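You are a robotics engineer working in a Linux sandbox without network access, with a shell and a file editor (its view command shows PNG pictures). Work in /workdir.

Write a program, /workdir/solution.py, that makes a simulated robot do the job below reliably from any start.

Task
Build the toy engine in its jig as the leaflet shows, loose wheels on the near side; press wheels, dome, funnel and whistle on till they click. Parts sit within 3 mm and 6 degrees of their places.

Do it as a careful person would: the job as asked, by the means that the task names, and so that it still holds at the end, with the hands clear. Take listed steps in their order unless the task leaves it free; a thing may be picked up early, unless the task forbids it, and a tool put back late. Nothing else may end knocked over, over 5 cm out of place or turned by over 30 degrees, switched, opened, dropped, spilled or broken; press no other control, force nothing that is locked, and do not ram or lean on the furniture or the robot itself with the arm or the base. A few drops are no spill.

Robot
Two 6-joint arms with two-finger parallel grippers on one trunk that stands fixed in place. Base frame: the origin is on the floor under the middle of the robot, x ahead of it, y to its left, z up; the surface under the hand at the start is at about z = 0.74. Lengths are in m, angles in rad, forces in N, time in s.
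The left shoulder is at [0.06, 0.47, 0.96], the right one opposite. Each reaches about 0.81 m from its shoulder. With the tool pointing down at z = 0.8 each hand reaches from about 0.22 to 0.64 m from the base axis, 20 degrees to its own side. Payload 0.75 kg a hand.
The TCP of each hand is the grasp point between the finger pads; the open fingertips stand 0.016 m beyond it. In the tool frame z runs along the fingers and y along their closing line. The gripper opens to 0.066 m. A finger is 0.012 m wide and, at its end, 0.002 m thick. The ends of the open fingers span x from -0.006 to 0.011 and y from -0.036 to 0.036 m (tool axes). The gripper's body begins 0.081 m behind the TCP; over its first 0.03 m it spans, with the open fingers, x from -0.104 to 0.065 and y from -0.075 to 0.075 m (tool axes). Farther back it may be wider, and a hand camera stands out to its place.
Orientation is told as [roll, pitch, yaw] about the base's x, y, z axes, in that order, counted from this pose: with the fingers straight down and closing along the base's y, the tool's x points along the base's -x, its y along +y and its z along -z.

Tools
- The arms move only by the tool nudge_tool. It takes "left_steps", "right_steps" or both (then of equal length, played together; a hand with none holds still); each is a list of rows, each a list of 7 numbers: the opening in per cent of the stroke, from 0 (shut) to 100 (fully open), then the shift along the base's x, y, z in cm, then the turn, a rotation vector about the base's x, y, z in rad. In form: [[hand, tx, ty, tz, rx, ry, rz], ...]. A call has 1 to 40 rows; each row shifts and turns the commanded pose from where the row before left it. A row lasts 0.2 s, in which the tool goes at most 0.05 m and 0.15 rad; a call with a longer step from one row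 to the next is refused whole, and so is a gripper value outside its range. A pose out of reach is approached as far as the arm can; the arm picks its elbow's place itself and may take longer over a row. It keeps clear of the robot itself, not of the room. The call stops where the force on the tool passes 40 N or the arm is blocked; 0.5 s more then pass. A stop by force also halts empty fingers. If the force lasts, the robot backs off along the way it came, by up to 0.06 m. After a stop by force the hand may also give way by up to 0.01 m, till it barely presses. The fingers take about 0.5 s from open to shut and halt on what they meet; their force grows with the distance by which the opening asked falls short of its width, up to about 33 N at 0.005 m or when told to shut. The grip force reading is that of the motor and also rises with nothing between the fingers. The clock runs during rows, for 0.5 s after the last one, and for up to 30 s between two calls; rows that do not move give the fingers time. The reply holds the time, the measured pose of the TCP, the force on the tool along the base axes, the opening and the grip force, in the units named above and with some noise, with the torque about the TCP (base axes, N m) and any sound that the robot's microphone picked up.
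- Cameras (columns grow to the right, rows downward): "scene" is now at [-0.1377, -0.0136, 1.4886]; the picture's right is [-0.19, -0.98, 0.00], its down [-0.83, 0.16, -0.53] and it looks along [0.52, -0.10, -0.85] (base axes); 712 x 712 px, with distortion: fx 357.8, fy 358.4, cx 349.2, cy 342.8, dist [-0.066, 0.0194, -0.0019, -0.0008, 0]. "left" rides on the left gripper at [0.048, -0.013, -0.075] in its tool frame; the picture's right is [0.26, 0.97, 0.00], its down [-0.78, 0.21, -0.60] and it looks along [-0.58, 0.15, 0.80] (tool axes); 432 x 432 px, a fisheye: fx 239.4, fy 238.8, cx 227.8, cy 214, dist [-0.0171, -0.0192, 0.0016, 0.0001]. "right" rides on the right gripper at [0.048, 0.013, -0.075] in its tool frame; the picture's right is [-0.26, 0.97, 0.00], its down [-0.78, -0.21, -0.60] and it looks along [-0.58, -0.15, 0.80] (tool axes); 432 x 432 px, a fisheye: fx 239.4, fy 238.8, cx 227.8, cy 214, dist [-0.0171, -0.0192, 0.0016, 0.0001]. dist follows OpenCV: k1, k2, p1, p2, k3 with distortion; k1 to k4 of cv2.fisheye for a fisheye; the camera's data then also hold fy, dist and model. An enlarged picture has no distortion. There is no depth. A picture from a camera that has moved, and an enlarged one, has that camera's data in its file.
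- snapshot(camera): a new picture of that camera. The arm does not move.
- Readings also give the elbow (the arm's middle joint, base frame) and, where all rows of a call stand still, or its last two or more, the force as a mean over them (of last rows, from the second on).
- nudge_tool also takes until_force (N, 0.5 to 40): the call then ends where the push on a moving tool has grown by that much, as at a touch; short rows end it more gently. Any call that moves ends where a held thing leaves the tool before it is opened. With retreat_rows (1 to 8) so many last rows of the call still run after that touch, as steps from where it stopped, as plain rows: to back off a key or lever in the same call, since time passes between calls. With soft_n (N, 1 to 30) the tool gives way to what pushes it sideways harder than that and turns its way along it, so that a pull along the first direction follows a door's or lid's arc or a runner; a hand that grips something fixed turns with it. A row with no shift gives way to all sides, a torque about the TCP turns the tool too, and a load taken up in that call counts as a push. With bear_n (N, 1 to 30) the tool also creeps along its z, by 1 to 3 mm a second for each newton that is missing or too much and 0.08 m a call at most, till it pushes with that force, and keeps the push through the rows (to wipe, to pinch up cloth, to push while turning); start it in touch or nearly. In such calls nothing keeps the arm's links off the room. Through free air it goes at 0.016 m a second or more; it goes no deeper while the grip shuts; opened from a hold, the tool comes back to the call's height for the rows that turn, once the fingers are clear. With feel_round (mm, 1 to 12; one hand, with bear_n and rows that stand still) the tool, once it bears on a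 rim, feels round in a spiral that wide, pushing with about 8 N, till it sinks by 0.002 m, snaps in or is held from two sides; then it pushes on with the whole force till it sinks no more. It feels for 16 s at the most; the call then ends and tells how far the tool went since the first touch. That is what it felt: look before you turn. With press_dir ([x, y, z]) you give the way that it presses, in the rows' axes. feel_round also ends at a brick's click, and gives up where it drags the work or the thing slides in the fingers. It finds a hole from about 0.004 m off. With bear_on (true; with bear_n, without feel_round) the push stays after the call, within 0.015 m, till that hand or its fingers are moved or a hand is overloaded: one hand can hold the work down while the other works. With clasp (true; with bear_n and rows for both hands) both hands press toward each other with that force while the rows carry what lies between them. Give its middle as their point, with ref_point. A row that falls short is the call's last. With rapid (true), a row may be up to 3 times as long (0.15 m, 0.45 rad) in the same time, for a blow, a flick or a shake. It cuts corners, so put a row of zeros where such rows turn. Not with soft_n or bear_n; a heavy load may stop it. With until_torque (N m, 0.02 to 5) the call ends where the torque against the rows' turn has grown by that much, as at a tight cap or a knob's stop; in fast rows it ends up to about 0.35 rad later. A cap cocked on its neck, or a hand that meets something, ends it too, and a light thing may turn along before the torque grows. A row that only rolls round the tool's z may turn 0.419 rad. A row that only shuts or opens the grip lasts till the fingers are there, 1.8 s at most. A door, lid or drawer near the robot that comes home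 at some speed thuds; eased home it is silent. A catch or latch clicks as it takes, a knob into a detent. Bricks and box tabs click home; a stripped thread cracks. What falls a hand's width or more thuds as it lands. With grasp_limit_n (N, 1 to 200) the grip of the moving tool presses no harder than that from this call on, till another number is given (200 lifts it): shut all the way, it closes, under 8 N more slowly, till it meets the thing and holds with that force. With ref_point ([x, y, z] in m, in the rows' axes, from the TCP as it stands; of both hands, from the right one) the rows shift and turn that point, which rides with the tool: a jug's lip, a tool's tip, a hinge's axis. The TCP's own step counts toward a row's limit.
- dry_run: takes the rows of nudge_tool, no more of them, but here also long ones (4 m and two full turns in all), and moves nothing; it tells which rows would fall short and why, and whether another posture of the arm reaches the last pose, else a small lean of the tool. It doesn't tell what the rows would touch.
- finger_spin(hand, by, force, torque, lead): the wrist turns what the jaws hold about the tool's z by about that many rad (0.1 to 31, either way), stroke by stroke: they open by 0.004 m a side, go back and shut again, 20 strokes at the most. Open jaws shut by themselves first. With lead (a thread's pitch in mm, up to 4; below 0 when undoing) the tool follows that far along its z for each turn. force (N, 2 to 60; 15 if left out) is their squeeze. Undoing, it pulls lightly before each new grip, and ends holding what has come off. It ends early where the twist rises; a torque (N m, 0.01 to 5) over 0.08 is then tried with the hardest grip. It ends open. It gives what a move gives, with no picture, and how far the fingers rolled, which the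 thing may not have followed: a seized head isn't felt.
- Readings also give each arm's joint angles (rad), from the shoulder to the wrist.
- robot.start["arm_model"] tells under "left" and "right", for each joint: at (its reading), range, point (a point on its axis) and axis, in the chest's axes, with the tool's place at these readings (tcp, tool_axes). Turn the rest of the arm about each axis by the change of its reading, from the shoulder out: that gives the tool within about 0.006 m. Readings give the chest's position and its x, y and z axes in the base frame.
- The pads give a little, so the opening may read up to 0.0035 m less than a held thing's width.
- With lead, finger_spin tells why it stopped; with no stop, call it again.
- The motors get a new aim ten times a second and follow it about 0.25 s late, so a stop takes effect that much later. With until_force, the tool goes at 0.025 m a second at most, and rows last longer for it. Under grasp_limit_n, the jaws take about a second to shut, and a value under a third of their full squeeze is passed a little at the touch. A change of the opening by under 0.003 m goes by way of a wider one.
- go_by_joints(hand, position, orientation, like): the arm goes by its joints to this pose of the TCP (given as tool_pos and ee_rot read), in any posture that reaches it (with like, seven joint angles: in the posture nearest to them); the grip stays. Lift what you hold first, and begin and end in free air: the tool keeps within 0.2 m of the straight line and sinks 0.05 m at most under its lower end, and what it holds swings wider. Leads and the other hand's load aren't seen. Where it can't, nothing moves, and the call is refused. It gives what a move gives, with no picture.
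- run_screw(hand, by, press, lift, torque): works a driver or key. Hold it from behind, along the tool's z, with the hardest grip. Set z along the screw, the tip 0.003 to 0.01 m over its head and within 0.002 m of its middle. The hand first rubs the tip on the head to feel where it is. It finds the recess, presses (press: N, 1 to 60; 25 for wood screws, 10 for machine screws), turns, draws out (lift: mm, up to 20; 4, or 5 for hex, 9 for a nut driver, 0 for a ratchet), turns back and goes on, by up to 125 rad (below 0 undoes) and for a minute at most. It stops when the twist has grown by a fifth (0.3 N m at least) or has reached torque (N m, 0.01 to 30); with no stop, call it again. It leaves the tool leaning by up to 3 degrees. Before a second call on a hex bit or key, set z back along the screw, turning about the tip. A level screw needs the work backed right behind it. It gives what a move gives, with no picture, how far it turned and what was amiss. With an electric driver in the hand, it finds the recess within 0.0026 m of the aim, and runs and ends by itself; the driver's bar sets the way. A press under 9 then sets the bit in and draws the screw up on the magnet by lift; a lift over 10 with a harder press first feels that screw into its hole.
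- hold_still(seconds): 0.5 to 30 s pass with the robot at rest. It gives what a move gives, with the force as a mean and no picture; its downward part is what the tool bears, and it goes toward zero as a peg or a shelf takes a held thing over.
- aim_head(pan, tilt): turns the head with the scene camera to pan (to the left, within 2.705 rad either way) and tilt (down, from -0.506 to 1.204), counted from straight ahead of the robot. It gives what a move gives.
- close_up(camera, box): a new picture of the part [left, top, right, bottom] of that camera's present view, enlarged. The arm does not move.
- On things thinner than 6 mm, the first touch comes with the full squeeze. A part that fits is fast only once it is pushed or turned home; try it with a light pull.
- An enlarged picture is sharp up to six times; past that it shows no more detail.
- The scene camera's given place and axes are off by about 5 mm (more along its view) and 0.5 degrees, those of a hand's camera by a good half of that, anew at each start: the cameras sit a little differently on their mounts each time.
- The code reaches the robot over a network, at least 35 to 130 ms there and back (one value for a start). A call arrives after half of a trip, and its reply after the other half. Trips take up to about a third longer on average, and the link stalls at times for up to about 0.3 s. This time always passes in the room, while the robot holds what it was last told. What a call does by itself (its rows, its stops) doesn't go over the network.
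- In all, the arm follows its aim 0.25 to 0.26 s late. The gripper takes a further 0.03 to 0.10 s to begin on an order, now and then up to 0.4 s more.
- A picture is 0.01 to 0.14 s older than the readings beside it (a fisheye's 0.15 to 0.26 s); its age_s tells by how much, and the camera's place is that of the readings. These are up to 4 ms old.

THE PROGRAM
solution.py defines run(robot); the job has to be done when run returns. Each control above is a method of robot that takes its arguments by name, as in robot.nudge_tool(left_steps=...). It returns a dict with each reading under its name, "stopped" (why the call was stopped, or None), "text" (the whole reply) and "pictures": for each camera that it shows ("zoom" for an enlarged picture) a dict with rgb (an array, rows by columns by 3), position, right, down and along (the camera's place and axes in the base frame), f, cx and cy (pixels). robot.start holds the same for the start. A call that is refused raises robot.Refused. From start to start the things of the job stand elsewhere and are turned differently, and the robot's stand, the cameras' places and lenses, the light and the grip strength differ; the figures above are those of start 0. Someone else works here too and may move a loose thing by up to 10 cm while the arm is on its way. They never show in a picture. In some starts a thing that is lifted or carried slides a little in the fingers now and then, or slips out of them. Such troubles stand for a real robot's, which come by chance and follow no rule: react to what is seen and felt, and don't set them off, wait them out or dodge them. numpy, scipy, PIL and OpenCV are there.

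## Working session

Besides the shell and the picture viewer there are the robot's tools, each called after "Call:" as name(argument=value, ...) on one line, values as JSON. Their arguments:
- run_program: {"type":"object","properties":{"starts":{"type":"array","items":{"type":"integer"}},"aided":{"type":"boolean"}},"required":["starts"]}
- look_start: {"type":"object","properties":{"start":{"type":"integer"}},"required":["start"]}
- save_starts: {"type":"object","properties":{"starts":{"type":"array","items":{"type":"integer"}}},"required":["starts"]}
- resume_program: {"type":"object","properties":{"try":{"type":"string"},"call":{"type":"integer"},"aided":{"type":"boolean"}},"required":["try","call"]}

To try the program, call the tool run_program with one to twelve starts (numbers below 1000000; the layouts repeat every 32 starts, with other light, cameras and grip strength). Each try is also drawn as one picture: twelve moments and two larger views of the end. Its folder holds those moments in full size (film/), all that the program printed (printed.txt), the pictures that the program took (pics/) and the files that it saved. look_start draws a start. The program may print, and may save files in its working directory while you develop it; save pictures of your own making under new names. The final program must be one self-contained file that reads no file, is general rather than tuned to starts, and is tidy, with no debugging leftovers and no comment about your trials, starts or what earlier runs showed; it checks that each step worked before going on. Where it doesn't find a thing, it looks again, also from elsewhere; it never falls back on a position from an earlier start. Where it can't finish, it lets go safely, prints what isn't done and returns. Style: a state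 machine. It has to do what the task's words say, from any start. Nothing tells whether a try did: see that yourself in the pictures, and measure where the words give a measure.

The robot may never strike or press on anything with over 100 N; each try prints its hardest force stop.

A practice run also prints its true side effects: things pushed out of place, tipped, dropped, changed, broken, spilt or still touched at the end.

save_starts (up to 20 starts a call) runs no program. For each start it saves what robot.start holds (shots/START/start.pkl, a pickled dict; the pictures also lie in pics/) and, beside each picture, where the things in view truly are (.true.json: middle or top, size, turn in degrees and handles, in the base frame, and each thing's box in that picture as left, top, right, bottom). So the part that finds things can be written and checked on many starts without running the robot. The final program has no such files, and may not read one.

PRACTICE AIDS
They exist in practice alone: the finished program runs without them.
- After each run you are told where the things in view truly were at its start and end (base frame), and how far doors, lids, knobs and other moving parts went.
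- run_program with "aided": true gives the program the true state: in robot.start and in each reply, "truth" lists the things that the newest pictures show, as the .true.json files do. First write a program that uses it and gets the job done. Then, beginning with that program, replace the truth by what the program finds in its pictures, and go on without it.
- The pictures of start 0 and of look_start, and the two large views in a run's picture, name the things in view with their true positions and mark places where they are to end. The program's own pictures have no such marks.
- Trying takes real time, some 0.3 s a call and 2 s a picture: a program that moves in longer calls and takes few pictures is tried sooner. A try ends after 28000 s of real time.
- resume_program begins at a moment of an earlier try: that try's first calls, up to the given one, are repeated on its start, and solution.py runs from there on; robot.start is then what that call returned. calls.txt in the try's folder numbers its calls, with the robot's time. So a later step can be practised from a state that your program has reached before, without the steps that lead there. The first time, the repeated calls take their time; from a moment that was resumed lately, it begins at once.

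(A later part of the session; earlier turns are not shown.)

```bash
cd /workdir && cat src/a_math.py src/b_shape.py src/c_parts.py
```

```text
"""Builds the wooden toy engine in its jig, in the order of the leaflet.

The head camera finds the jig and the parts. Every grasp and every fitting is then steered by the
camera on the hand, which matches the outlines of the jig, the parts and its own fingers.
Lengths are in metres unless a table says millimetres; poses are 4 x 4 matrices.
"""
import contextlib
import functools
import itertools
from collections import Counter

import cv2
import numpy as np
from scipy.spatial import ConvexHull, cKDTree
from scipy.spatial.distance import cdist

MM = 1e-3
DEG = np.pi / 180
X, Y, Z = np.eye(3)
HANDS = ("left", "right")


# ----------------------------------------------------------------------------- poses

def unit(v):
    v = np.asarray(v, float)
    return v / np.maximum(np.linalg.norm(v, axis=-1, keepdims=True), 1e-12)


def rot(vector):
    return cv2.Rodrigues(np.asarray(vector, float))[0]


def rotvec(matrix):
    sine = 0.5 * np.array([matrix[2, 1] - matrix[1, 2], matrix[0, 2] - matrix[2, 0], matrix[1, 0] - matrix[0, 1]])
    angle = np.arctan2(np.linalg.norm(sine), 0.5 * (np.trace(matrix) - 1))
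    if angle > 3.1:
        return cv2.Rodrigues(np.ascontiguousarray(matrix))[0].ravel()
    return unit(sine) * angle


def turn_between(a, b):
    """The shortest rotation vector that takes direction a to direction b."""
    axis = np.cross(a, b)
    return unit(axis) * np.arctan2(np.linalg.norm(axis), np.dot(a, b))


def pose(position=(0, 0, 0), rotation=None):
    out = np.eye(4)
    out[:3, 3] = position
    if rotation is not None:
        out[:3, :3] = rotation
    return out


def inv(p):
    return pose(-p[:3, :3].T @ p[:3, 3], p[:3, :3].T)


def apply(p, points):
    return np.asarray(points) @ p[:3, :3].T + p[:3, 3]


def shifted(p, shift):
    return pose(p[:3, 3] + shift, p[:3, :3])


def motion(step, pivot):
    """The rigid motion that turns by step[3:] about the pivot and then shifts by step[:3]."""
    turn = rot(step[3:])
    return pose(pivot - turn @ pivot + step[:3], turn)


def difference(a, b):
    """The shift and rotation vector that lead from pose b to pose a."""
    return np.r_[a[:3, 3] - b[:3, 3], rotvec(a[:3, :3] @ b[:3, :3].T)]


def stepped(p, step):
    return motion(step, p[:3, 3]) @ p


def norm(v):
    return float(np.linalg.norm(v))


def first(options):
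    return next(filter(None, options), None)


# ----------------------------------------------------------------------------- shapes

SMOOTH, RIDGE, VALLEY = range(3)


class Shape:
    """Edges for matching with a picture, and convex solids for hiding and for collisions.

    The building methods take millimetres."""

    def __init__(self):
        self.ends, self.normals, self.kinds = np.zeros((0, 2, 3)), np.zeros((0, 2, 3)), np.zeros(0, int)
        self.solids, self.corners, self.clouds = [], [], []

    def mesh(self, vertices, faces):
        vertices = np.asarray(vertices, float) * MM
        sides, rows = {}, []
        for face in faces:
            loop = vertices[face]
            normal = np.cross(loop - loop[0], np.roll(loop, -1, 0) - loop[0]).sum(0)
            if norm(normal) > 1e-12:
                for a, b in zip(face, face[1:] + face[:1]):
                    sides[a, b] = unit(normal)
        for (a, b), left in sides.items():
            right = sides.get((b, a))
            if a < b and right is not None and left @ right < 0.9999:
                convex = np.cross(left, right) @ (vertices[b] - vertices[a]) > 0
                if left @ right < 0.9:
                    rows.append((a, b, left, right, RIDGE if convex else VALLEY))
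                elif convex:
                    rows.append((a, b, left, right, SMOOTH))
        self.ends = np.r_[self.ends, [vertices[[r[0], r[1]]] for r in rows]]
        self.normals = np.r_[self.normals, [r[2:4] for r in rows]]
        self.kinds = np.r_[self.kinds, [r[4] for r in rows]]
        return self

    def solid(self, points):
        points = np.asarray(points, float).reshape(-1, 3) * MM
        hull = ConvexHull(points)
        self.solids.append(np.unique(hull.equations.round(6), axis=0))
        self.corners.append(points[hull.vertices])
        spacing = max(4 * MM, np.ptp(points, axis=0).max() / 25)
        cloud = np.concatenate([points[hull.vertices]] + [np.linspace(a, b, int(norm(b - a) / spacing) + 2) for face in points[hull.simplices]
                                                          for a, b in itertools.combinations(face, 2)])
        self.clouds.append(np.r_[cloud[np.unique((cloud / spacing).round(), axis=0, return_index=True)[1]], points[hull.vertices]])
        return self

    def box(self, x, y, z):
        return self.solid(list(itertools.product(x, y, z)))

    def keep_edges(self, kept):
        self.ends, self.normals, self.kinds = self.ends[kept], self.normals[kept], self.kinds[kept]

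    def loft(self, rings, solid=True):
        """Joins rings of points, each counter-clockwise as seen from the last one."""
        n = len(rings[0])
        faces = [list(range(n))[::-1], [(len(rings) - 1) * n + i for i in range(n)]]
        for k, i in itertools.product(range(len(rings) - 1), range(n)):
            faces.append([k * n + i, k * n + (i + 1) % n, (k + 1) * n + (i + 1) % n, (k + 1) * n + i])
        self.mesh(np.concatenate(rings), faces)
        return self.solid(rings) if solid else self

    def slab(self, x, y, z, corner=0.0, bevel=0.0):
        """A box over the given ranges, with cut upright corners and bevelled top and bottom edges."""
        def ring(height, inset):
            (x0, x1), (y0, y1) = (x[0] + inset, x[1] - inset), (y[0] + inset, y[1] - inset)
            c = corner - 0.586 * inset
            if corner == 0:
                return np.array([(x0, y0, height), (x1, y0, height), (x1, y1, height), (x0, y1, height)])
            return np.array([(a, b, height) for a, b in ((x0 + c, y0), (x1 - c, y0), (x1, y0 + c), (x1, y1 - c),
                                                         (x1 - c, y1), (x0 + c, y1), (x0, y1 - c), (x0, y0 + c))])
        levels = [(z[0], bevel), (z[0] + bevel, 0), (z[1] - bevel, 0), (z[1], bevel)] if bevel else zip(z, (0, 0))
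        return self.loft([ring(*level) for level in levels])

    def prism(self, outline, x, solid=True):
        """An outline in (y, z), counter-clockwise, drawn out over a range of x."""
        return self.loft([np.array([(end, a, b) for a, b in outline]) for end in x], solid)

    def lathe(self, profile, at=(0, 0), pieces=None):
        """A profile of (radius, z) from the bottom up; pieces are the index ranges of its convex parts."""
        self.loft([circle(radius, height, at, 36) for radius, height in profile], solid=False)
        for first, last in pieces or [(0, len(profile) - 1)]:
            self.solid([circle(radius, height, at, 16) for radius, height in profile[first:last + 1]])
        return self

    def mark(self, loop, normal):
        """A closed line on a flat face: the rim of a hole or of a painted spot."""
        loop = np.asarray(loop, float) * MM
        self.ends = np.r_[self.ends, np.stack([loop, np.roll(loop, -1, 0)], 1)]
        self.normals = np.r_[self.normals, np.tile(normal, (len(loop), 2, 1))]
        self.kinds = np.r_[self.kinds, [RIDGE] * len(loop)]
        return self

    def holes(self, radius, places, bottom, top):
        for at in places:
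            self.mark(circle(radius, top, at), Z).mark(circle(radius, bottom, at), -Z)
        return self


def circle(radius, height, at=(0, 0), count=24):
    angles = np.arange(count) * 2 * np.pi / count
    return np.c_[at[0] + radius * np.cos(angles), at[1] + radius * np.sin(angles), np.full(count, height)]


class Body:
    """A shape at a pose. What shows within the margin about it is not relied on."""

    def __init__(self, shape, place, colour=None, margin=0.0):
        self.shape, self.pose, self.colour, self.margin = shape, place, colour, margin

    def hides(self, eye, points, skin=0.25 * MM):
        """Which of the points the body hides from the eye."""
        back = inv(self.pose)
        eye, points = apply(back, eye), apply(back, points)
        rays = points - eye
        directions, hidden = unit(rays), np.zeros(len(points), bool)
        for planes, corners in zip(self.shape.solids, self.shape.corners):
            centre = corners.mean(0)
            miss = np.linalg.norm(np.cross(directions, centre - eye), axis=1)
            near = np.flatnonzero(~hidden & (miss < np.linalg.norm(corners - centre, axis=1).max()))
            if len(near):
                height = planes[:, :3] @ eye + planes[:, 3] + skin
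                slope = rays[near] @ planes[:, :3].T
                crossing = -height / np.where(np.abs(slope) < 1e-12, 1e-12, slope)
                enter = np.where(slope < 0, crossing, 0).max(1)
                leave = np.where(slope >= 0, crossing, 1).min(1)
                hidden[near] = np.maximum(enter, 0) < np.minimum(leave, 1)
        return hidden


class Cluster:
    """The solids of some bodies with points on their edges, for measuring distances."""

    def __init__(self, bodies):
        self.planes = [planes @ inv(body.pose) for body in bodies for planes in body.shape.solids]
        self.clouds = [apply(body.pose, cloud) for body in bodies for cloud in body.shape.clouds]
        self.corners = np.concatenate([apply(body.pose, corners) for body in bodies for corners in body.shape.corners])
        self.centres = np.array([(cloud.min(0) + cloud.max(0)) / 2 for cloud in self.clouds])
        self.radii = np.array([np.linalg.norm(cloud - centre, axis=1).max() for cloud, centre in zip(self.clouds, self.centres)])

    def outside(self, solid, points):
        """How far each point lies outside one of the solids, at the least."""
        return (self.planes[solid][:, :3] @ points.T + self.planes[solid][:, 3:]).max(0)

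    def distances(self, points):
        return np.min([self.outside(solid, points) for solid in range(len(self.planes))], axis=0)

    def clearance(self, other, place, limit):
        """The distance, up to the limit, to another cluster that is put at a pose."""
        centres, back = apply(place, other.centres), inv(place)
        gaps = cdist(self.centres, centres) - self.radii[:, None] - other.radii
        for mine in np.flatnonzero(gaps.min(1) < limit):
            near = np.flatnonzero((gaps[mine] < limit) & (self.outside(mine, centres) - other.radii < limit))
            if len(near):
                own = apply(back, self.clouds[mine])
                limit = min([limit, self.outside(mine, apply(place, np.concatenate([other.clouds[k] for k in near]))).min()]
                            + [other.outside(k, own).min() for k in near])
        return limit


# ----------------------------------------------------------------------------- the engine's parts

TABLE = 0.74
SLOTS = (52, 0, -52)
AXLE_HEIGHT = 33


def jig_shape():
    """The jig with the chassis in it. The engine runs along y, with the tall peg at the plus end."""
    outline = [(-119, 22), (119, 22), (119, 38), (102, 38), (102, 58)]
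    for y in SLOTS:
        outline += [(y + 8, 58), (y + 8, 39), (y + 5.5, 39), (y + 5.5, 28),
                    (y - 5.5, 28), (y - 5.5, 39), (y - 8, 39), (y - 8, 58)]
    shape = Shape().prism(outline + [(-102, 58), (-102, 38), (-119, 38)], (-20, 20), solid=False)
    shape.slab((-20, 20), (-119, 119), (0, 22)).box((-20, 20), (-119, 119), (22, 28))
    for lower, upper in (((-119, -57.5), (-102, -60)), ((-46.5, -5.5), (-44, -8)),
                         ((5.5, 46.5), (8, 44)), ((57.5, 119), (60, 102))):
        shape.box((-20, 20), lower, (27, 38)).box((-20, 20), upper, (37, 58))
    for y, top in ((78, 154), (26, 97.6), (-26, 122.2), (-78, 122.2)):
        shape.lathe([(5, 57), (5, top - 2.2), (3.5, top)], (0, y))
    for end in (1, -1):
        shape.lathe([(3.9, 37), (3.9, 51), (2.6, 53)], (0, end * 110.5))
        shape.slab((-30.1, 30.1), sorted((end * 120, end * 150)), (0, 31)).mark(circle(2.9, 31.3, (0, end * 135.3)), Z)
        for side in (1, -1):
            shape.slab(sorted((side * 21, side * 30.1)), sorted((end * 95, end * 119)), (0, 31))
    return shape


def drum_shape(length, holes):
    """A lying cylinder, flat at the top and the bottom."""
    angles = np.linspace(-1, 1, 9) * np.arcsin(22 / 25)
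    side = 25 * np.c_[np.cos(angles), np.sin(angles)]
    return Shape().prism(np.r_[side, -side] + (0, 22), (-length / 2, length / 2)).holes(5.5, holes, 0, 44)


def cab_shape():
    shape = Shape().slab((-26, 26), (-26, 26), (0, 66), corner=2).holes(5.5, [(0, 0)], 0, 66)
    window = circle(11.2, 26, (0, 46.5))[:, [2, 0, 1]]
    for quarter in range(4):
        turn = rot(Z * quarter * np.pi / 2)
        shape.mark(window @ turn.T, turn @ X)
    return shape


def wheel_shape():
    return Shape().lathe([(20, 0), (22, 2), (22, 10), (20, 12)])


WHEEL_FACE = Shape().holes(9.5, [(0, 0)], 0, 12).holes(5.2, [(0, 0)], 0, 12)


class Grip:
    """Where the pads can close on a part, in mm: on a point that the fingertips pass by depth.

    A band of two heights in place of the point's z lets the fingertips go down to the band's far end."""

    def __init__(self, point, closing, width, depth, cost=0.0):
        self.across, self.band = np.array(point[:2]) * MM, np.atleast_1d(point[2]) * MM
        self.closing, self.width, self.depth, self.cost = closing, width * MM, depth * MM, cost

    def point(self, lean):
        below = self.depth * abs(np.cos(lean)) + 5.5 * MM * abs(np.sin(lean))
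        if len(self.band) == 1 or abs(np.cos(lean)) < 0.3:
            return np.r_[self.across, self.band.mean()]
        return np.r_[self.across, self.band[0] + below if np.cos(lean) > 0 else self.band[1] - below]


class Kind:
    """A kind of part, as it stands upright on the origin.

    turns: in how many turns about z it looks the same (0 for round parts); flips: whether also upside down.
    sides: the directions that can point down once it has fallen over; props: more of them if it leans on something."""

    def __init__(self, name, pieces, turns, flips, grips, sides, props=()):
        self.name, self.pieces, self.round, self.flips, self.grips = name, pieces, turns == 0, flips, grips
        self.colour = pieces[0][1]
        self.corners = np.concatenate([corners for shape, _ in pieces for corners in shape.corners])
        self.height = self.corners[:, 2].max()
        self.middle = Z * self.height / 2
        self.turns = turns or 24
        self.symmetries = np.array([pose(rotation=rot(Z * 2 * np.pi * k / self.turns)) for k in range(self.turns)])
        if flips:
            self.symmetries = np.r_[self.symmetries, self.symmetries @ pose(Z * self.height, rot(X * np.pi))]
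        self.lies = [self.resting(pose(rotation=rot(turn_between(unit(side + 1e-6 * X), -Z)))) for side in (-Z, *sides, *props)]
        self.rests = self.lies[:1 + len(sides)]

    def resting(self, place):
        """The same turn, with the middle above the origin and the lowest point on it."""
        return shifted(place, -np.r_[apply(place, self.middle)[:2], apply(place, self.corners)[:, 2].min()])

    def bodies(self, place):
        return [Body(shape, place, colour) for shape, colour in self.pieces]


AXLE = Kind("axle", [(wheel_shape(), "red"),
                     (Shape().lathe([(5, 11), (5, 54), (4, 54.01), (4, 65), (3, 66)], pieces=[(0, 1), (2, 4)]), "wood")],
            0, False, [Grip((0, 0, 65), Y, 8, 4), Grip((0, 0, 40), Y, 10, 5)], [X + 0.32 * Z], [X - 0.3 * Z, X - Z, X - 2.5 * Z])
WHEEL = Kind("wheel", [(wheel_shape().holes(9.5, [(0, 0)], 0, 12).holes(5, [(0, 0)], 0, 12), "red")],
             0, False, [Grip((0, 0, (2.5, 9.5)), Y, 44, 4)], [X], [X - 0.6 * Z, X - 2.5 * Z])
KEEPER = Kind("keeper", [(Shape().slab((-7.4, 7.4), (-19.8, 19.8), (0, 18.8), corner=0.6, bevel=0.6), "walnut")], 2, True,
              [Grip((0, 0, (11, 19)), Y, 39.6, 2), Grip((0, 0, 10), Y, 39.6, 3), Grip((0, 0, 10), X, 14.8, 3)]
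              + [Grip((0, y, (11, 19)), X, 14.8, 2, abs(y) / 40) for y in (0, 12, -12)], [X, Y])
BEAM = Kind("buffer beam", [(Shape().slab((-8, 8), (-29, 29), (0, 19.6), corner=1.5).holes(4.4, [(0, 0)], 0, 19.6), "yellow")], 2, True,
            [Grip((0, 0, 10), Y, 58, 3)] + [Grip((0, y, 10), X, 16, 2, abs(y) / 25) for y in (0, 26, -26)], [X, Y])
PLATE = Kind("footplate", [(Shape().slab((-120, 120), (-29, 29), (0, 10), corner=3)
                            .holes(5.5, [(x, 0) for x in (-78, -26, 26, 78)], 0, 10), "walnut")], 2, True,
             [Grip((x, 0, (2, 8)), Y, 58, 3, (x / 40) ** 2) for x in (0, 20, -20, 40, -40, 65, -65, 95, -95)], [Y])
BOILER = Kind("boiler", [(drum_shape(102, [(-26, 0), (26, 0)]), "green")], 2, True,
              [Grip((x, 0, 22), Y, 50, 8, (x / 45) ** 2) for x in (0, 20, -20, 38, -38)], [X, Y])
SMOKEBOX = Kind("smokebox", [(drum_shape(52, [(0, 0)]), "black")], 2, True, [Grip((0, 0, 22), Y, 50, 8), Grip((0, 0, 26), X, 52, 3)], [X, Y])
CAB = Kind("cab", [(cab_shape(), "blue")], 4, False, [Grip((0, 0, z), Y, 52, 3) for z in (33, 52)], [X, Z])
ROOF = Kind("roof", [(Shape().lathe([(29, 0), (29, 6), (12, 10)]).holes(5.5, [(0, 0)], 0, 10), "white")],
            0, False, [Grip((0, 0, (1.6, 7)), Y, 58, 3)], [X, Z])
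WHISTLE = Kind("whistle", [(Shape().lathe([(9.8, 0), (9.8, 13), (5, 15), (5, 19), (7.5, 21), (7.5, 22), (3, 27)],
                                          pieces=[(0, 2), (3, 6)]), "red")],
               0, False, [Grip((0, 0, (2.5, 12)), Y, 19.6, 4)], [X])
DOME = Kind("dome", [(Shape().lathe([(14, 0), (14, 12), (13.2, 15.5), (11.6, 18.7), (9.2, 21.4), (5, 23.4), (1, 24)]), "yellow")],
            0, False, [Grip((0, 0, (2.5, 13)), Y, 28, 4)], [X, Z])
FUNNEL = Kind("funnel", [(Shape().lathe([(11.5, 0), (11.2, 11), (10, 24), (16.8, 38), (16.8, 42)], pieces=[(0, 2), (2, 4)]), "black")],
              0, False, [Grip((0, 0, 39), Y, 33.6, 5), Grip((0, 0, (3, 14)), Y, 23, 4)], [X - 0.14 * Z, Z])
CAPS = (DOME, FUNNEL, WHISTLE)


class Step:
    """One part's place in the jig's frame, in mm, with its turn in quarters.

    catches: how far from that place it meets a peg or a rim on its way in. It keeps aside
    by so much on that way, and it is let go short of its place."""

    def __init__(self, kind, position, turn, catches, aside=0 * X, short=0):
        self.kind, self.place, self.aside = kind, pose(np.array(position) * MM, rot(turn * np.pi / 2)), aside * MM
        self.catches, self.short, self.entry = np.array(catches) * MM, short * MM, -X if kind is WHEEL else Z
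        self.y = self.place[1, 3]

    def __str__(self):
        return f"the {self.kind.name} at {self.y / MM:+.0f} mm"


STEPS = ([Step(AXLE, (32, y, AXLE_HEIGHT), -Y, [47, 11], aside=2.5 * X) for y in SLOTS]
         + [Step(WHEEL, (-22, y, AXLE_HEIGHT), -Y, [12]) for y in sorted(SLOTS, key=abs)]
         + [Step(KEEPER, (0, y, 39), Z, [19], short=9.5) for y in SLOTS]
         + [Step(BEAM, (0, y, 38), Z, [20, 15], aside=0.8 * np.sign(y) * Y) for y in (110.5, -110.5)]
         + [Step(PLATE, (0, 0, 58), Z, [96, 64.2, 39.6]), Step(BOILER, (0, 0, 68), Z, [54.2, 29.6]),
            Step(SMOKEBOX, (0, -78, 68), Z, [54.2, 44]), Step(CAB, (0, 78, 68), Z, [86, 44]), Step(ROOF, (0, 78, 134), Z, [20]),
            Step(DOME, (0, -26, 112), Z, [10.2]), Step(FUNNEL, (0, -78, 112), Z, [10.2]), Step(WHISTLE, (0, 78, 144), Z, [10])])


def last_step(kind):
    return [step for step in STEPS if step.kind is kind][-1]


JIG = jig_shape()
LEAFLET = Shape().loft([np.array([(lean, -210, z), (back, -210, z), (back, 210, z), (lean, 210, z)])
                        for lean, back, z in ((0, 170, 0), (160, 170, 255))])
APRON = Shape().box((-160, 60), (-110, 110), (0, 30))
STAND = Shape().box((-400, 185), (-700, 700), (740, 840))


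# ----------------------------------------------------------------------------- the hand's shape

FULL_GAP = 0.066
PAD_MIDDLE, FINGERTIP = 3.4 * MM, 15.5 * MM
PADS = np.array([PAD_MIDDLE, 0, FINGERTIP])


def finger_shape(side):
    """One finger, with the end of its pad at y = 0. The pads lean together toward the tips."""
    levels = [(-74, -22, 18, 8, 31), (-50, -27, 29, 6.5, 30), (-30, -18.7, 17.4, 4.84, 22.2), (15.5, -1.6, 8.5, 0, 1.45)]
    rings = [np.array([(x0, side * y0, z), (x1, side * y0, z), (x1, side * y1, z), (x0, side * y1, z)])[::side]
             for z, x0, x1, y0, y1 in levels]
    shape = Shape().loft(rings[2:])
    shape.keep_edges(shape.ends[:, :, 2].max(1) > 0)
    return shape.solid(rings[1:3]).solid(rings[:2])


def palm_shape():
    """The rail, the two camera housings and the wrist."""
    shape = Shape().box((-24, 22), (-75, 75), (-103, -73)).box((20, 66), (-25, 25), (-94, -72))
    shape.solid([(x, y, z) for y in (-23, 23) for x, z in ((-20, -100), (-63, -112), (-103, -95), (-113, -118), (-74, -138), (-20, -138))])
    return shape.box((-24, 24), (-34, 34), (-230, -100))


FINGERS = {side: finger_shape(side) for side in (1, -1)}
PALM = palm_shape()


def finger_bodies(tool, gap):
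    return [Body(shape, tool @ pose(Y * side * gap / 2), "black", margin=0.9 * MM) for side, shape in FINGERS.items()]
```

```bash
cd /workdir && cat src/d_vision.py
```

```text
# ----------------------------------------------------------------------------- pictures

# The colours of each material from shade to glare, in a picture whose mat has the colour MAT.
MAT = np.array([100.0, 110.0, 106.0])
PALETTE = {
    "mat": [(46, 52, 48), (62, 70, 65), (82, 90, 86), (94, 107, 106), (110, 117, 112), (111, 126, 126), (132, 146, 144)],
    "wood": [(84, 62, 36), (120, 94, 60), (131, 114, 86), (173, 143, 108), (165, 150, 122), (206, 193, 167), (235, 225, 205)],
    "walnut": [(28, 16, 6), (46, 26, 5), (86, 55, 28), (95, 67, 46), (104, 80, 66), (139, 125, 124), (185, 182, 188)],
    "red": [(60, 10, 3), (96, 18, 5), (173, 52, 36), (163, 67, 59), (170, 100, 96), (168, 122, 124)],
    "yellow": [(80, 62, 4), (133, 108, 3), (198, 166, 27), (206, 176, 66), (179, 161, 86)],
    "green": [(6, 36, 10), (14, 59, 15), (30, 90, 42), (66, 130, 83), (114, 162, 136)],
    "blue": [(2, 26, 64), (16, 52, 93), (43, 99, 176), (102, 139, 202), (74, 96, 125)],
    "white": [(156, 164, 170), (175, 195, 207), (210, 213, 218), (235, 244, 251)],
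    "black": [(6, 9, 10), (16, 14, 9), (21, 18, 25), (41, 37, 41), (49, 48, 55), (83, 87, 97), (120, 124, 138)],
}
COLOURS = list(PALETTE)


def tone(rgb):
    """Colour coordinates in which shade counts for little."""
    total = rgb.sum(-1) + 45
    return np.stack([(rgb[..., 0] - rgb[..., 1]) / total, (rgb[..., 1] - rgb[..., 2]) / total,
                     0.075 * np.log(total)], -1).astype(np.float32)


def colour_table():
    """The chance of each material for every colour on a grid of 64 levels a channel. Walnut in glare looks white."""
    levels = np.arange(64) ** 2 / 11.0
    colours = np.stack(np.meshgrid(levels, levels, levels, indexing="ij"), -1).reshape(-1, 3)
    gaps = np.stack([cKDTree(tone(np.concatenate([np.linspace(a, b, 12) for a, b in zip(ramp, ramp[1:])]))).query(tone(colours))[0]
                     for ramp in PALETTE.values()])
    weights = np.exp((gaps.min(0) - gaps) / (0.004 + 1.0 / (colours.sum(1) + 45)))
    chances, glaring = weights / weights.sum(0), np.ix_([COLOURS.index("walnut"), COLOURS.index("white")], colours.sum(1) > 520)
    chances[glaring] = chances[glaring].sum(0)
    return chances.astype(np.float32)


COLOUR_TABLE = colour_table()


class View:
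    """A picture with its lens and the pose at which its camera is believed to be."""

    def __init__(self, picture):
        left, _, right = np.linalg.svd(np.c_[picture["right"], picture["down"], picture["along"]])
        self.pose = self.given = pose(picture["position"], left @ right)
        self.image = cv2.GaussianBlur(np.asarray(picture["rgb"], np.float32), (0, 0), 0.7)
        self.size = np.array(self.image.shape[1::-1])
        self.focal = np.array([picture["f"], picture.get("fy", picture["f"])])
        self.centre = np.array([picture["cx"], picture["cy"]])
        self.fisheye = picture.get("model") == "fisheye"
        self.dist = np.asarray(picture.get("dist", np.zeros(5)), float)
        self.mat, self.codes, self.chances, self.fingers = MAT, None, {}, []

    def ride(self, arm):
        """Takes the camera's pose, and the fingers in front of it, from an arm."""
        self.pose, self.fingers = arm.calibration.camera(arm.hand, arm.q)[0], finger_bodies(arm.tool, arm.gap)

    @property
    def eye(self):
        return self.pose[:3, 3]

    def project(self, points):
        x, y, z = np.moveaxis((np.asarray(points) - self.eye) @ self.pose[:3, :3], -1, 0)
        k = self.dist
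        if self.fisheye:
            across = np.maximum(np.hypot(x, y), 1e-9)
            angle = np.arctan2(across, z)
            scale = angle * np.polyval([k[3], k[2], k[1], k[0], 1], np.minimum(angle, 1.5) ** 2) / across
            return np.stack([x * scale, y * scale], -1) * self.focal + self.centre
        a, b = x / np.maximum(z, 1e-3), y / np.maximum(z, 1e-3)
        r2 = a * a + b * b
        scale = 1 + k[0] * r2 + k[1] * r2 * r2
        return np.stack([a * scale + 2 * k[2] * a * b + k[3] * (r2 + 2 * a * a),
                         b * scale + k[2] * (r2 + 2 * b * b) + 2 * k[3] * a * b], -1) * self.focal + self.centre

    def shows(self, pixels, margin=4):
        inside = ((pixels > margin) & (pixels < self.size - 1 - margin)).all(-1)
        if self.fisheye:
            inside &= np.linalg.norm(pixels - self.centre, axis=-1) < 0.93 * self.focal[0]
        return inside

    def balance(self, points, guess=None):
        """Takes the colour of the mat from points that mostly lie on it."""
        pixels = self.project(points)
        colours = sample(self.image, pixels[self.shows(pixels)])
        colours = colours[colours.sum(1) > 90]
        if guess is not None and len(colours):
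            colours = colours[np.linalg.norm((tone(colours) - tone(guess)) * (1, 1, 0.6), axis=1) < 0.05]
        self.mat = np.median(colours, 0) if len(colours) > 30 else MAT if guess is None else guess
        self.codes, self.chances = None, {}

    def chance(self, colour, blur=0.0):
        """For each pixel, the chance that it shows this material."""
        if self.codes is None:
            levels = np.sqrt(self.image * (11 * MAT / self.mat).astype(np.float32)).round().clip(0, 63).astype(np.int32)
            self.codes = (levels[..., 0] * 64 + levels[..., 1]) * 64 + levels[..., 2]
        if (colour, blur) not in self.chances:
            self.chances[colour, blur] = (cv2.GaussianBlur(self.chance(colour), (0, 0), blur) if blur
                                          else COLOUR_TABLE[COLOURS.index(colour)][self.codes])
        return self.chances[colour, blur]


def sample(image, pixels):
    """Reads an image between its pixels."""
    count = int(np.prod(pixels.shape[:-1]))
    flat = np.zeros((-(-max(count, 1) // 1024) * 1024, 2), np.float32)
    flat[:count] = pixels.reshape(-1, 2)
    values = cv2.remap(image, flat.reshape(-1, 1024, 2), None, cv2.INTER_LINEAR, borderMode=cv2.BORDER_REPLICATE)
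    return values.reshape((-1,) + image.shape[2:])[:count].reshape(pixels.shape[:-1] + image.shape[2:])


class Outline:
    """The points on the edges of some bodies that a view should show."""

    def __init__(self, view, bodies, hiders, moved, spacing=4.0):
        self.view = view
        eye = apply(inv(moved), view.eye)
        points, tangents, outward, rim, colours = (np.concatenate(column) for column in
                                                   zip(*(self.trace(body, eye, moved, spacing) for body in bodies)))
        keep = view.shows(view.project(apply(moved, points)))
        for body in bodies:
            keep[keep] = ~body.hides(eye, points[keep])
        for body in hiders:
            keep[keep] = ~body.hides(view.eye, apply(moved, points[keep]), skin=0.1 * MM - body.margin)
        points, tangents, outward, rim, colours = (column[keep] for column in (points, tangents, outward, rim, colours))
        beside = points + outward * (2.5 / view.focal[0]) * np.linalg.norm(points - eye, axis=1, keepdims=True)
        beyond = eye + unit(beside - eye) * 1.5
        for body, start, ends in [(b, eye, beyond) for b in bodies] + [(b, view.eye, apply(moved, beyond)) for b in hiders]:
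            alike = rim & (colours == COLOURS.index(body.colour))
            if alike.any():
                rim[alike] = ~body.hides(start, ends[alike], skin=0)
        self.points, self.tangents, self.outward, self.rim, self.colours = points, tangents, outward, rim, colours

    def trace(self, body, eye, moved, spacing):
        """Points, directions and outward sides of the body's edges; rims are where it ends in the picture."""
        shape, turn = body.shape, body.pose[:3, :3]
        sight = apply(inv(body.pose), eye) - shape.ends.mean(1)
        facing = np.einsum("ekj,ej->ek", shape.normals, sight) > 0
        rim = (facing[:, 0] != facing[:, 1]) & (shape.kinds != VALLEY)
        edges = np.flatnonzero(rim | (facing.all(1) & (shape.kinds != SMOOTH)))
        ends = apply(body.pose, shape.ends[edges])
        lengths = np.linalg.norm(np.diff(self.view.project(apply(moved, ends)), axis=1)[:, 0], axis=1)
        total = np.r_[0, np.cumsum(np.minimum(lengths, 600))]
        marks = np.arange(spacing / 2, total[-1], spacing)
        which = np.searchsorted(total, marks) - 1
        share = ((marks - total[which]) / np.diff(total)[which])[:, None]
        points = ends[which, 0] * (1 - share) + ends[which, 1] * share
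        tangents = unit(ends[which, 1] - ends[which, 0])
        outward = unit(np.cross(tangents, eye - points))
        outward *= np.where((outward * (shape.normals[edges[which]].sum(1) @ turn.T)).sum(1) < 0, -1, 1)[:, None]
        return points, tangents, outward, rim[edges[which]], np.full(len(points), COLOURS.index(body.colour))

    def linearise(self, moved, pivot, spread):
        """Pixels, outward normals, and how the pixels move with each column of the spread."""
        points, turn = apply(moved, self.points), moved[:3, :3]
        pixels = self.view.project(points)
        slopes = np.stack([self.view.project(points + 1e-5 * axis) - pixels for axis in (X, Y, Z)], -1) / 1e-5
        along = unit(np.einsum("nij,nj->ni", slopes, self.tangents @ turn.T))
        normals = np.c_[along[:, 1], -along[:, 0]]
        normals *= np.sign(np.einsum("ni,nij,nj->n", normals, slopes, self.outward @ turn.T))[:, None]
        speeds = spread[:3].T[None] + np.cross(spread[3:].T[None], (points - apply(moved, pivot))[:, None])
        return pixels, normals, np.einsum("nij,nkj->nik", slopes, speeds)

    def own_colour(self, pixels, blur=0.0, among=slice(None)):
        """The chance, at some pixels for each point, of that point's own material."""
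        colours, out = self.colours[among], np.zeros(pixels.shape[:-1], np.float32)
        for colour in np.unique(colours):
            out[colours == colour] = sample(self.view.chance(COLOURS[colour], blur), pixels[colours == colour])
        return out

    def contrast(self, pixels, normals, blur, among):
        """How well the two sides of each point differ: by its material on a rim, else by any colour."""
        inner, outer = pixels - normals * (1.5 + blur), pixels + normals * (1.5 + blur)
        if self.rim[among].all():
            return self.own_colour(inner, blur, among) - self.own_colour(outer, blur, among)
        step = np.linalg.norm(sample(self.view.image, pixels - normals * 1.2) - sample(self.view.image, pixels + normals * 1.2), axis=-1)
        return step / (step + 12)

    def edges(self, pixels, normals, reach):
        """Where edges of the picture cross each normal, and how well each suits the point."""
        steps = np.arange(-reach - 3, reach + 3.1, 0.5)
        line = pixels[:, None] + normals[:, None] * steps[:, None]
        along = np.c_[-normals[:, 1], normals[:, 0]][:, None] * 1.5
        values = sum(sample(self.view.image, line + k * along) for k in (-1, 0, 1)) * (MAT / self.view.mat / 3)
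        slope = np.linalg.norm(values[:, 6:-4] - values[:, 4:-6], axis=2)
        before, here, after = slope[:, :-2], slope[:, 1:-1], slope[:, 2:]
        peak = (here > before) & (here >= after) & (here > 2.5)
        offsets = steps[6:-6] + np.where(peak, 0.25 * (before - after) / np.minimum(before - 2 * here + after, -1e-6), 0)
        own = self.own_colour(line)
        inside, outside = np.maximum(own[:, :-12], own[:, 3:-9]), np.minimum(own[:, 12:], own[:, 9:-3])
        suits = np.where(self.rim[:, None], 0.1 + 0.9 * (0.25 + 0.75 * inside) * (1 - outside),
                         0.1 + 0.4 * np.maximum(inside, outside))
        return offsets, np.where(peak, here / (here + 8), 0) * suits


class Match:
    """The rigid motion that lays the outlines of some bodies onto what the views show.

    The columns of spread are the likely motions about the pivot, one standard deviation each.
    Rims lead the match, unless it is plain: then all edges count, as for wood in front of wood."""

    def __init__(self, views, bodies, hiders, pivot, spread, plain=False):
        self.views, self.bodies, self.hiders, self.plain = views, bodies, hiders, plain
        self.pivot, self.spread = np.asarray(pivot, float), spread
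        self.amounts = np.zeros(spread.shape[1])
        self.information = np.eye(spread.shape[1])
        self.score, self.count = 0.0, 0
        outlines = self.outlines()
        if sum(self.leading(outline).sum() for outline in outlines) >= 8:
            if self.search(outlines):
                outlines = self.outlines()
            self.refine(outlines, 7, (1.5, 1.2) if plain else (3.0, 2.5, 2.0, 1.5))
            self.refine(self.outlines(), 4, (1.5, 1.2, 1.0, 0.8, 0.8))

    @property
    def motion(self):
        return motion(self.spread @ self.amounts, self.pivot)

    @property
    def covariance(self):
        return self.spread @ np.linalg.inv(self.information) @ self.spread.T

    def outlines(self):
        return [Outline(view, self.bodies, self.hiders, self.motion, 2.0 if self.plain else 4.0) for view in self.views]

    def leading(self, outline):
        return outline.rim | self.plain

    def search(self, outlines):
        """Tries many motions against the blurred colours, narrowing in on the best."""
        random, size = np.random.default_rng(0), len(self.amounts)
        doubt, searched = np.eye(size), False
        for _ in range(9):
            parts = []
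            for outline in outlines:
                rims = np.flatnonzero(self.leading(outline))
                rims = rims[::len(rims) // 160 + 1]
                parts.append([outline, rims] + [column[rims] for column in outline.linearise(self.motion, self.pivot, self.spread)])
            width = np.median(np.concatenate([np.linalg.norm(part[4] @ doubt, axis=(1, 2)) for part in parts]))
            if width < (0.8 if self.plain else 2.0):
                break
            blur = float(2 ** np.clip(np.floor(np.log2(width / 3)), 0, 3))
            tries = random.standard_normal((900, size)) @ doubt.T * 1.2
            merit = -0.004 * ((self.amounts + tries) ** 2).sum(1)
            for outline, rims, pixels, normals, speeds in parts:
                contrast = outline.contrast(pixels[:, None] + np.einsum("nik,tk->nti", speeds, tries), normals[:, None], blur, rims)
                merit += contrast.sum(0) / sum(len(part[1]) for part in parts)
            best = tries[np.argsort(-merit)[:25]]
            centre = best[:8].mean(0)
            doubt = np.linalg.cholesky((best - centre).T @ (best - centre) / len(best) + 0.04 * doubt @ doubt.T)
            self.amounts, searched = self.amounts + centre, True
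        return searched

    def refine(self, outlines, reach, widths):
        """Draws the outline to the nearest suitable edges, with a narrowing tolerance in pixels."""
        rows = []
        for outline in outlines:
            pixels, normals, speeds = outline.linearise(self.motion, self.pivot, self.spread)
            rows.append((np.einsum("ni,nik->nk", normals, speeds), *outline.edges(pixels, normals, reach), self.leading(outline)))
        slopes, offsets, strengths, rim = (np.concatenate(column) for column in zip(*rows))
        if not rim.any():
            return
        start = self.amounts
        for width in widths:
            misses = offsets - (slopes @ (self.amounts - start))[:, None]
            pulls = strengths * np.exp(-0.5 * (misses / width) ** 2)
            total = pulls.sum(1)
            weights = total / (total + 0.12) * np.where(rim, 1, 0.6)
            trust = weights / (0.5 * width) ** 2 / max(1, weights.sum() / 60)
            self.information = slopes.T @ (slopes * trust[:, None]) + np.eye(len(start))
            pull = slopes.T @ (trust * (pulls * misses).sum(1) / (total + 1e-9)) - self.amounts
            self.amounts = self.amounts + np.linalg.solve(self.information, pull)
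        found = (strengths * np.exp(-0.5 * (misses / 1.2) ** 2)).max(1)
        self.score, self.count = float(np.minimum(found[rim] / 0.35, 1).mean()), int(rim.sum())


def spread_of(shift, turn):
    """Likely motions from standard deviations along and about the axes; zero rules a motion out."""
    sizes = np.r_[np.broadcast_to(shift, 3), np.broadcast_to(turn, 3)]
    return np.diag(sizes)[:, sizes > 0]
```

```bash
cd /workdir && cat src/e_arm.py
```

```text
# ----------------------------------------------------------------------------- arms

SHOULDERS = {"left": np.array([0.06, 0.47, 0.96]), "right": np.array([0.06, -0.47, 0.96])}
UPPER_ARM, CRANK, FOREARM, HAND_LENGTH = 0.30586, 0.1961, 0.2999, 0.1998
JOINT_RANGE = np.array([(-1.75, 1.75), (-1.7, 1.21), (0.2, 3.0), (-2.2, 2.2), (0.13, 2.17), (-3.0, 3.0)]).T
JOINT_SIGNS = {"left": np.array([-1, 1, 1, -1, 1, -1]), "right": np.ones(6)}
COMPLIANCE = np.array([2.9, 2.9, 2.1, 4.0, 4.0, 4.0]) * 1e-3
REVERSAL_DOUBTS = np.array([3.0, 0.7, 1.5, 5.0, 5.0, 5.0]) * 1e-3
DOWN = np.diag([-1.0, 1.0, -1.0])
CAMERA_MOUNTS = {hand: pose((0.0481, -side * 0.0127, -0.0745), rot(Z * -side * 0.2588) @ rot(Y * -0.6395) @ rot(Z * np.pi / 2))
                 for hand, side in zip(HANDS, (1, -1))}


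def about_y(angle):
    c, s = np.cos(angle), np.sin(angle)
    return np.array([[c, 0, s], [0, 1, 0], [-s, 0, c]])


def about_z(angle):
    c, s = np.cos(angle), np.sin(angle)
    return np.array([[c, -s, 0], [s, c, 0], [0, 0, 1]])


def links(hand, q):
    """The tool's pose, and a point on each joint's axis with its direction."""
    waist = about_z(q[0])
    forearm = waist @ about_y(q[1] + q[2])
    rolled = forearm @ about_z(q[3])
    tool = rolled @ about_y(q[4]) @ about_z(q[5])
    shoulder = SHOULDERS[hand]
    elbow = shoulder + waist @ about_y(q[1] + CRANK)[:, 2] * UPPER_ARM
    wrist = elbow + forearm[:, 2] * FOREARM
    return (pose(wrist + tool[:, 2] * HAND_LENGTH, tool), np.array([shoulder, shoulder, elbow, elbow, wrist, wrist]),
            np.array([Z, waist[:, 1], waist[:, 1], forearm[:, 2], rolled[:, 1], tool[:, 2]]))


def forward(hand, q):
    return links(hand, q)[0]


def inverse(hand, tools):
    """The joint angles for tool poses, with the elbow up and the wrist unflipped; NaN out of reach."""
    x, y, z = np.moveaxis(tools[..., :3, 3] - tools[..., :3, 2] * HAND_LENGTH - SHOULDERS[hand], -1, 0)
    cosine = (x * x + y * y + z * z - UPPER_ARM ** 2 - FOREARM ** 2) / (2 * UPPER_ARM * FOREARM)
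    waist, bend = np.arctan2(y, x), np.arccos(np.where(np.abs(cosine) < 1, cosine, np.nan))
    lean = np.arctan2(np.hypot(x, y), z) - np.arctan2(FOREARM * np.sin(bend), UPPER_ARM + FOREARM * cosine)
    c, s, cp, sp = np.cos(waist), np.sin(waist), np.cos(lean + bend), np.sin(lean + bend)
    forearm = np.array([[c * cp, s * cp, -sp], [-s, c, 0 * c], [c * sp, s * sp, cp]])
    m = np.einsum("ij...,...jk->ik...", forearm, tools[..., :3, :3])
    return np.stack([waist, lean - CRANK, bend + CRANK, np.arctan2(m[1, 2], m[0, 2]),
                     np.arccos(m[2, 2].clip(-1, 1)), np.arctan2(m[2, 1], -m[2, 0])], -1)


def jacobian(hand, q, point=(0, 0, 0)):
    """How a point of the tool shifts and turns with each joint."""
    tool, points, axes = links(hand, q)
    return np.c_[np.cross(axes, apply(tool, point) - points), axes].T


def sag_and_friction(hand, q):
    """How far each joint hangs past its aim, and how far it trails its aim when it turns."""
    tool, points, axes = links(hand, q)
    centres = np.array([(points[1] + points[2]) / 2, (points[2] + points[4]) / 2, points[4] + 0.08 * tool[:3, 2]])
    weights = np.array([[0, 0, 0], [7.8, 5.9, 8.8], [0, 5.9, 8.8], [0, 0, 8.8], [0, 0, 8.8], [0, 0, 0]])
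    torques = np.einsum("jm,jmk,jk->j", weights, np.cross(centres - points[:, None], -Z), axes)
    return (torques * COMPLIANCE,
            np.array([2.3, 1.2, 4.5, 2.8, 2.5, 3.5]) * 1e-3 + np.abs(torques) * (0, 1.6e-3, 0, 0, 0, 0))


class Calibration:
    """How the hands and their cameras truly lie, as learnt from pictures of the jig and the fingers.

    The world is the frame in which the jig stands where the head camera put it. The unknowns are
    the robot's place in it and, for each arm, its foot, its joints' offsets and its camera's mount."""

    DOUBTS = np.r_[0.01, 0.01, 0.001, 0.001, 0.001, 0.01,
                   np.tile(np.r_[[0.001] * 6, 0.014, 0.012, 0.014, 0.04, 0.03, 0.03, 0.002, 0.002, 0.0035, [0.004] * 3], 2)]
    NOISE = np.diag([0.25 * MM] * 3 + [0.0012] * 3) ** 2

    def __init__(self, pivot):
        self.pivot, self.sightings, self.mounts = pivot, [], []
        self.errors, self.covariance = np.zeros(len(self.DOUBTS)), np.diag(self.DOUBTS ** 2)

    @staticmethod
    def columns(hand, group):
        first = 6 + 18 * HANDS.index(hand) + 6 * ("foot", "joints", "mount").index(group)
        return slice(first, first + 6)

    def base(self, hand):
        return motion(self.errors[:6] + self.errors[self.columns(hand, "foot")], self.pivot)

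    def mount(self, hand):
        return stepped(CAMERA_MOUNTS[hand], self.errors[self.columns(hand, "mount")])

    def tool(self, hand, q):
        return self.base(hand) @ forward(hand, q + self.errors[self.columns(hand, "joints")])

    def joints(self, hand, tools):
        return inverse(hand, inv(self.base(hand)) @ tools) - self.errors[self.columns(hand, "joints")]

    def camera(self, hand, q):
        """The camera's pose, and how it shifts and turns with each unknown."""
        tool, points, axes = links(hand, q + self.errors[self.columns(hand, "joints")])
        camera, turn = tool @ self.mount(hand), tool[:3, :3]
        slopes = np.zeros((6, len(self.errors)))
        slopes[:, :6] = np.eye(6)
        slopes[:3, 3:6] = np.cross(np.eye(3), camera[:3, 3] - self.pivot).T
        slopes[:, self.columns(hand, "foot")] = slopes[:, :6]
        slopes[:, self.columns(hand, "joints")] = np.c_[np.cross(axes, camera[:3, 3] - points), axes].T
        slopes[:, self.columns(hand, "mount")] = np.kron(np.eye(2), turn)
        return self.base(hand) @ camera, slopes

    def camera_doubt(self, hand, q):
        slopes = self.camera(hand, q)[1]
        return slopes @ self.covariance @ slopes.T + self.NOISE

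    def add_sighting(self, hand, q, camera, covariance):
        self.sightings.append((hand, q, camera, np.linalg.inv(covariance + self.NOISE)))
        self.solve()

    def add_mount(self, hand, mount, covariance):
        self.mounts.append((hand, mount, np.linalg.inv(covariance + self.NOISE * 2)))
        self.solve()

    def solve(self):
        """Least squares over all that was seen; what disagrees with the rest counts for less."""
        for attempt in range(3):
            rows = []
            for hand, q, seen, trust in self.sightings:
                camera, slopes = self.camera(hand, q)
                rows.append((slopes, difference(seen, camera), trust))
            for hand, seen, trust in self.mounts:
                rows.append((np.eye(len(self.errors))[self.columns(hand, "mount")], difference(seen, self.mount(hand)), trust))
            information = np.diag(self.DOUBTS ** -2.0)
            pull = -information @ self.errors
            for slopes, miss, trust in rows:
                extra = slopes @ self.covariance @ slopes.T
                weight = 1 / (1 + miss @ np.linalg.solve(np.linalg.inv(trust) + extra, miss) / 30)
                information = information + weight * slopes.T @ trust @ slopes
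                pull = pull + weight * slopes.T @ trust @ miss
            self.errors = self.errors + np.linalg.solve(information, pull)
        self.covariance = np.linalg.inv(information)


class Trouble(Exception):
    """A step did not work."""


class Link:
    """The robot, with its latest readings and the sounds heard since they were last asked for."""

    def __init__(self, robot):
        self.robot, self.readings, self.sounds = robot, dict(robot.start), []

    def call(self, control, **arguments):
        try:
            reply = getattr(self.robot, control)(**arguments)
        except self.robot.Refused as refusal:
            raise Trouble(f"{control} was refused: {refusal}") from refusal
        self.readings.update(reply)
        self.sounds += [line for line in reply["text"].splitlines() if line.startswith("heard")]
        return reply

    def clicked(self):
        sounds, self.sounds = self.sounds, []
        return any(word in sound for sound in sounds for word in ("snap", "click"))


def tolerance(x, y, z, turn):
    """Tolerances from millimetres along the axes and an angle about each."""
    return np.array([x * MM, y * MM, z * MM, turn, turn, turn])


class Arm:
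    """Moves one hand along true poses in the world, making up for its joints' sag and friction.

    goal is where the joints are being steered to, and aim is what the motors are told for that."""

    def __init__(self, link, hand, calibration):
        self.link, self.hand, self.calibration = link, hand, calibration
        self.opening, self.sides = FULL_GAP, np.zeros(6)
        self.read()
        self.anchor()

    def read(self):
        """Takes the joints' angles from their own coarse readings and from the finer pose of the tool."""
        readings = self.link.readings
        angles = np.array(readings[self.hand + "_joint angles"])[[0, 1, 3, 4, 5, 6]] * JOINT_SIGNS[self.hand]
        roll, pitch, yaw = readings[self.hand + "_ee_rot"]
        tool = pose(readings[self.hand + "_tool_pos"], about_z(yaw) @ about_y(pitch) @ rot(X * roll) @ DOWN)
        weights = np.repeat([6.0, 0.5], 3)
        rows = np.r_[jacobian(self.hand, angles) * weights[:, None], np.eye(6)]
        miss = np.r_[difference(tool, forward(self.hand, angles)) * weights, np.zeros(6)]
        self.q = angles + np.linalg.lstsq(rows, miss, rcond=None)[0]
        self.gap = readings[self.hand + "_finger_gap"]

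    def anchor(self):
        """Infers the motors' aim from where the joints have come to rest in free air."""
        sag, friction = sag_and_friction(self.hand, self.q)
        self.goal, self.aim = self.q, self.q - sag + self.sides * friction

    @property
    def tool(self):
        return self.calibration.tool(self.hand, self.q)

    def reach(self, tools):
        """The joint angles for tool poses; NaN where they are out of range."""
        q = self.calibration.joints(self.hand, tools)
        return np.where(((q > JOINT_RANGE[0]) & (q < JOINT_RANGE[1])).all(-1, keepdims=True), q, np.nan)

    def follow(self, path, **options):
        """Goes through the joint angles of a path, a row each."""
        if not np.isfinite(path).all():
            raise Trouble(f"a pose is out of the {self.hand} arm's reach")
        rows = []
        for q in path:
            turning = ((q - self.goal) * self.sides > 0) | (np.abs(q - self.goal) > 0.001)
            self.sides, self.goal = np.where(turning, np.sign(q - self.goal), self.sides), np.where(turning, q, self.goal)
            sag, friction = sag_and_friction(self.hand, self.goal)
            before, self.aim = self.aim, self.goal - sag + self.sides * friction
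            step = difference(forward(self.hand, self.aim), forward(self.hand, before))
            rows.append([100 * float(np.clip(self.opening / FULL_GAP, 0, 1))] + (step * (100, 100, 100, 1, 1, 1)).tolist())
        for first_row in range(0, len(rows), 40):
            reply = self.link.call("nudge_tool", **{self.hand + "_steps": rows[first_row:first_row + 40]}, **options)
            self.read()
            if reply["stopped"]:
                self.sides = np.zeros(6)
                self.anchor()
                raise Trouble(f"the {self.hand} arm was stopped: {reply['stopped']}")

    def swing(self, goal):
        """Moves through free air, straight through the joints' angles, easing in and out."""
        self.anchor()
        path = np.linspace(self.q, goal, 17)
        poses = [forward(self.hand, q) for q in path]
        steps = np.array([difference(b, a) for a, b in zip(poses, poses[1:])])
        rows = np.r_[0, np.cumsum(np.linalg.norm(steps / np.repeat([0.032, 0.11], 3), axis=1))]
        marks = np.r_[0.4, np.arange(1.2, rows[-1] - 1.0, 1.0), rows[-1] - np.array([1.0, 0.4, 0.1, 0])]
        marks = np.unique(marks.clip(min(0.1, rows[-1]), rows[-1]))
        self.follow(np.stack([np.interp(marks, rows, column) for column in path.T], 1))

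    def glide(self, target, stride=0.015):
        """Takes the tool straight to a pose through free air, easing in at the end."""
        self.anchor()
        step = difference(target, self.tool)
        count = int(np.ceil(max(norm(step[:3]) / stride, norm(step[3:]) / 0.08, 1e-6)))
        shares = np.arange(1, count + 1) / count if count < 3 else np.r_[np.arange(1, count), count - 0.3, count] / count
        self.follow(self.calibration.joints(self.hand, np.array([stepped(self.tool, step * share) for share in shares])), soft_n=30)

    def shift(self, vector, stride=0.015):
        self.glide(shifted(self.tool, vector), stride)

    def miss(self, target, point):
        """How far a point of the tool has to shift, and the tool to turn, to get to the target."""
        return difference(target @ pose(point), self.tool @ pose(point))

    def steer(self, miss, point, tolerances, onward=np.zeros(3)):
        """Takes away a miss while going onward. A joint that has to turn back for the miss is used the least."""
        slopes = jacobian(self.hand, self.q, point)
        stride, scaled, doubts = np.linalg.solve(slopes, np.r_[onward, 0, 0, 0]), slopes / tolerances[:, None], np.full(6, 0.008)
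        for _ in range(2):
            step = stride + np.linalg.solve(scaled.T @ scaled + np.diag(doubts ** -2.0), scaled.T @ (miss / tolerances))
            doubts = np.where((step * self.sides < 0) & (np.abs(stride) < 0.002), REVERSAL_DOUBTS, 0.008)
        self.follow(np.linspace(self.goal, self.goal + step, 2 + int(norm(onward) / 0.005))[1:], soft_n=30)

    def lag(self, point):
        """How far a point of the tool is from where it is being steered to."""
        return self.miss(self.calibration.tool(self.hand, self.goal), point)[:3]

    def settle(self, target, tolerances, point=np.zeros(3), tries=6):
        """Corrects the tool's pose till each part of its miss is within the tolerances."""
        for _ in range(tries):
            miss = self.miss(target, point)
            excess = np.abs(miss / tolerances).max()
            if excess < 1:
                return
            if norm(self.lag(point)) > 8 * MM:
                raise Trouble(f"something holds the {self.hand} hand up")
            self.steer(miss, point, tolerances * 0.5 / max(1, excess / 2))

    def advance(self, target, point, way, end, stride, patience, gain=0.7):
        """Goes along a way till the target is no farther than end. Tells whether nothing held the tool up.

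        It steers back to the line by a share of its miss; while something slows the tool, just its goal is kept on the line.
        It gives up once the tool has fallen behind by patience, which presses with about a newton a millimetre."""
        behind, miss, lag = 0.0, self.miss(target, point), self.lag(point)
        while (left := miss[:3] @ way) > end + 0.4 * MM:
            onward, aside = min(stride, max(left - end, 1 * MM)), miss if behind < 1 * MM else np.r_[miss[:3] - lag, 0, 0, 0]
            self.steer((aside - np.r_[way * (aside[:3] @ way), 0, 0, 0]) * gain, point, tolerance(0.3, 0.3, 0.3, 0.004), way * onward)
            miss, lag = self.miss(target, point), self.lag(point)
            lost = onward - (left - miss[:3] @ way)
            behind = behind + lost if lost > 0.3 * onward else 0.0
            if behind > (patience if lag @ way > 0.7 * patience else 3 * patience) or norm(np.cross(lag, way)) > 7 * MM:
                return False
        return True

    def bear(self, force, point):
        """Loads the joints so that a point of the tool presses with a force on what it rests against."""
        goal = self.q + COMPLIANCE * (jacobian(self.hand, self.q, point)[:3].T @ force)
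        self.follow(np.linspace(self.goal, goal, 4)[1:], soft_n=30)

    def rub(self, point, stroke):
        """Slides a point of the tool to and fro while it bears on a rim. Tells whether it has sunk in."""
        level = apply(self.tool, point)[2]
        self.bear(-Z * 3.5, point)
        for side in [1] * 3 + [-1] * 6 + [1] * 7:
            self.steer(np.zeros(6), point, tolerance(1, 1, 1, 0.01), stroke * side)
            if apply(self.tool, point)[2] < level - 1.3 * MM:
                self.relax()
                return True
        return False

    def relax(self):
        self.bear(np.zeros(3), np.zeros(3))

    def set_gap(self, opening, grip=200):
        self.opening = opening
        self.follow([self.goal] * 4, grasp_limit_n=grip)
```

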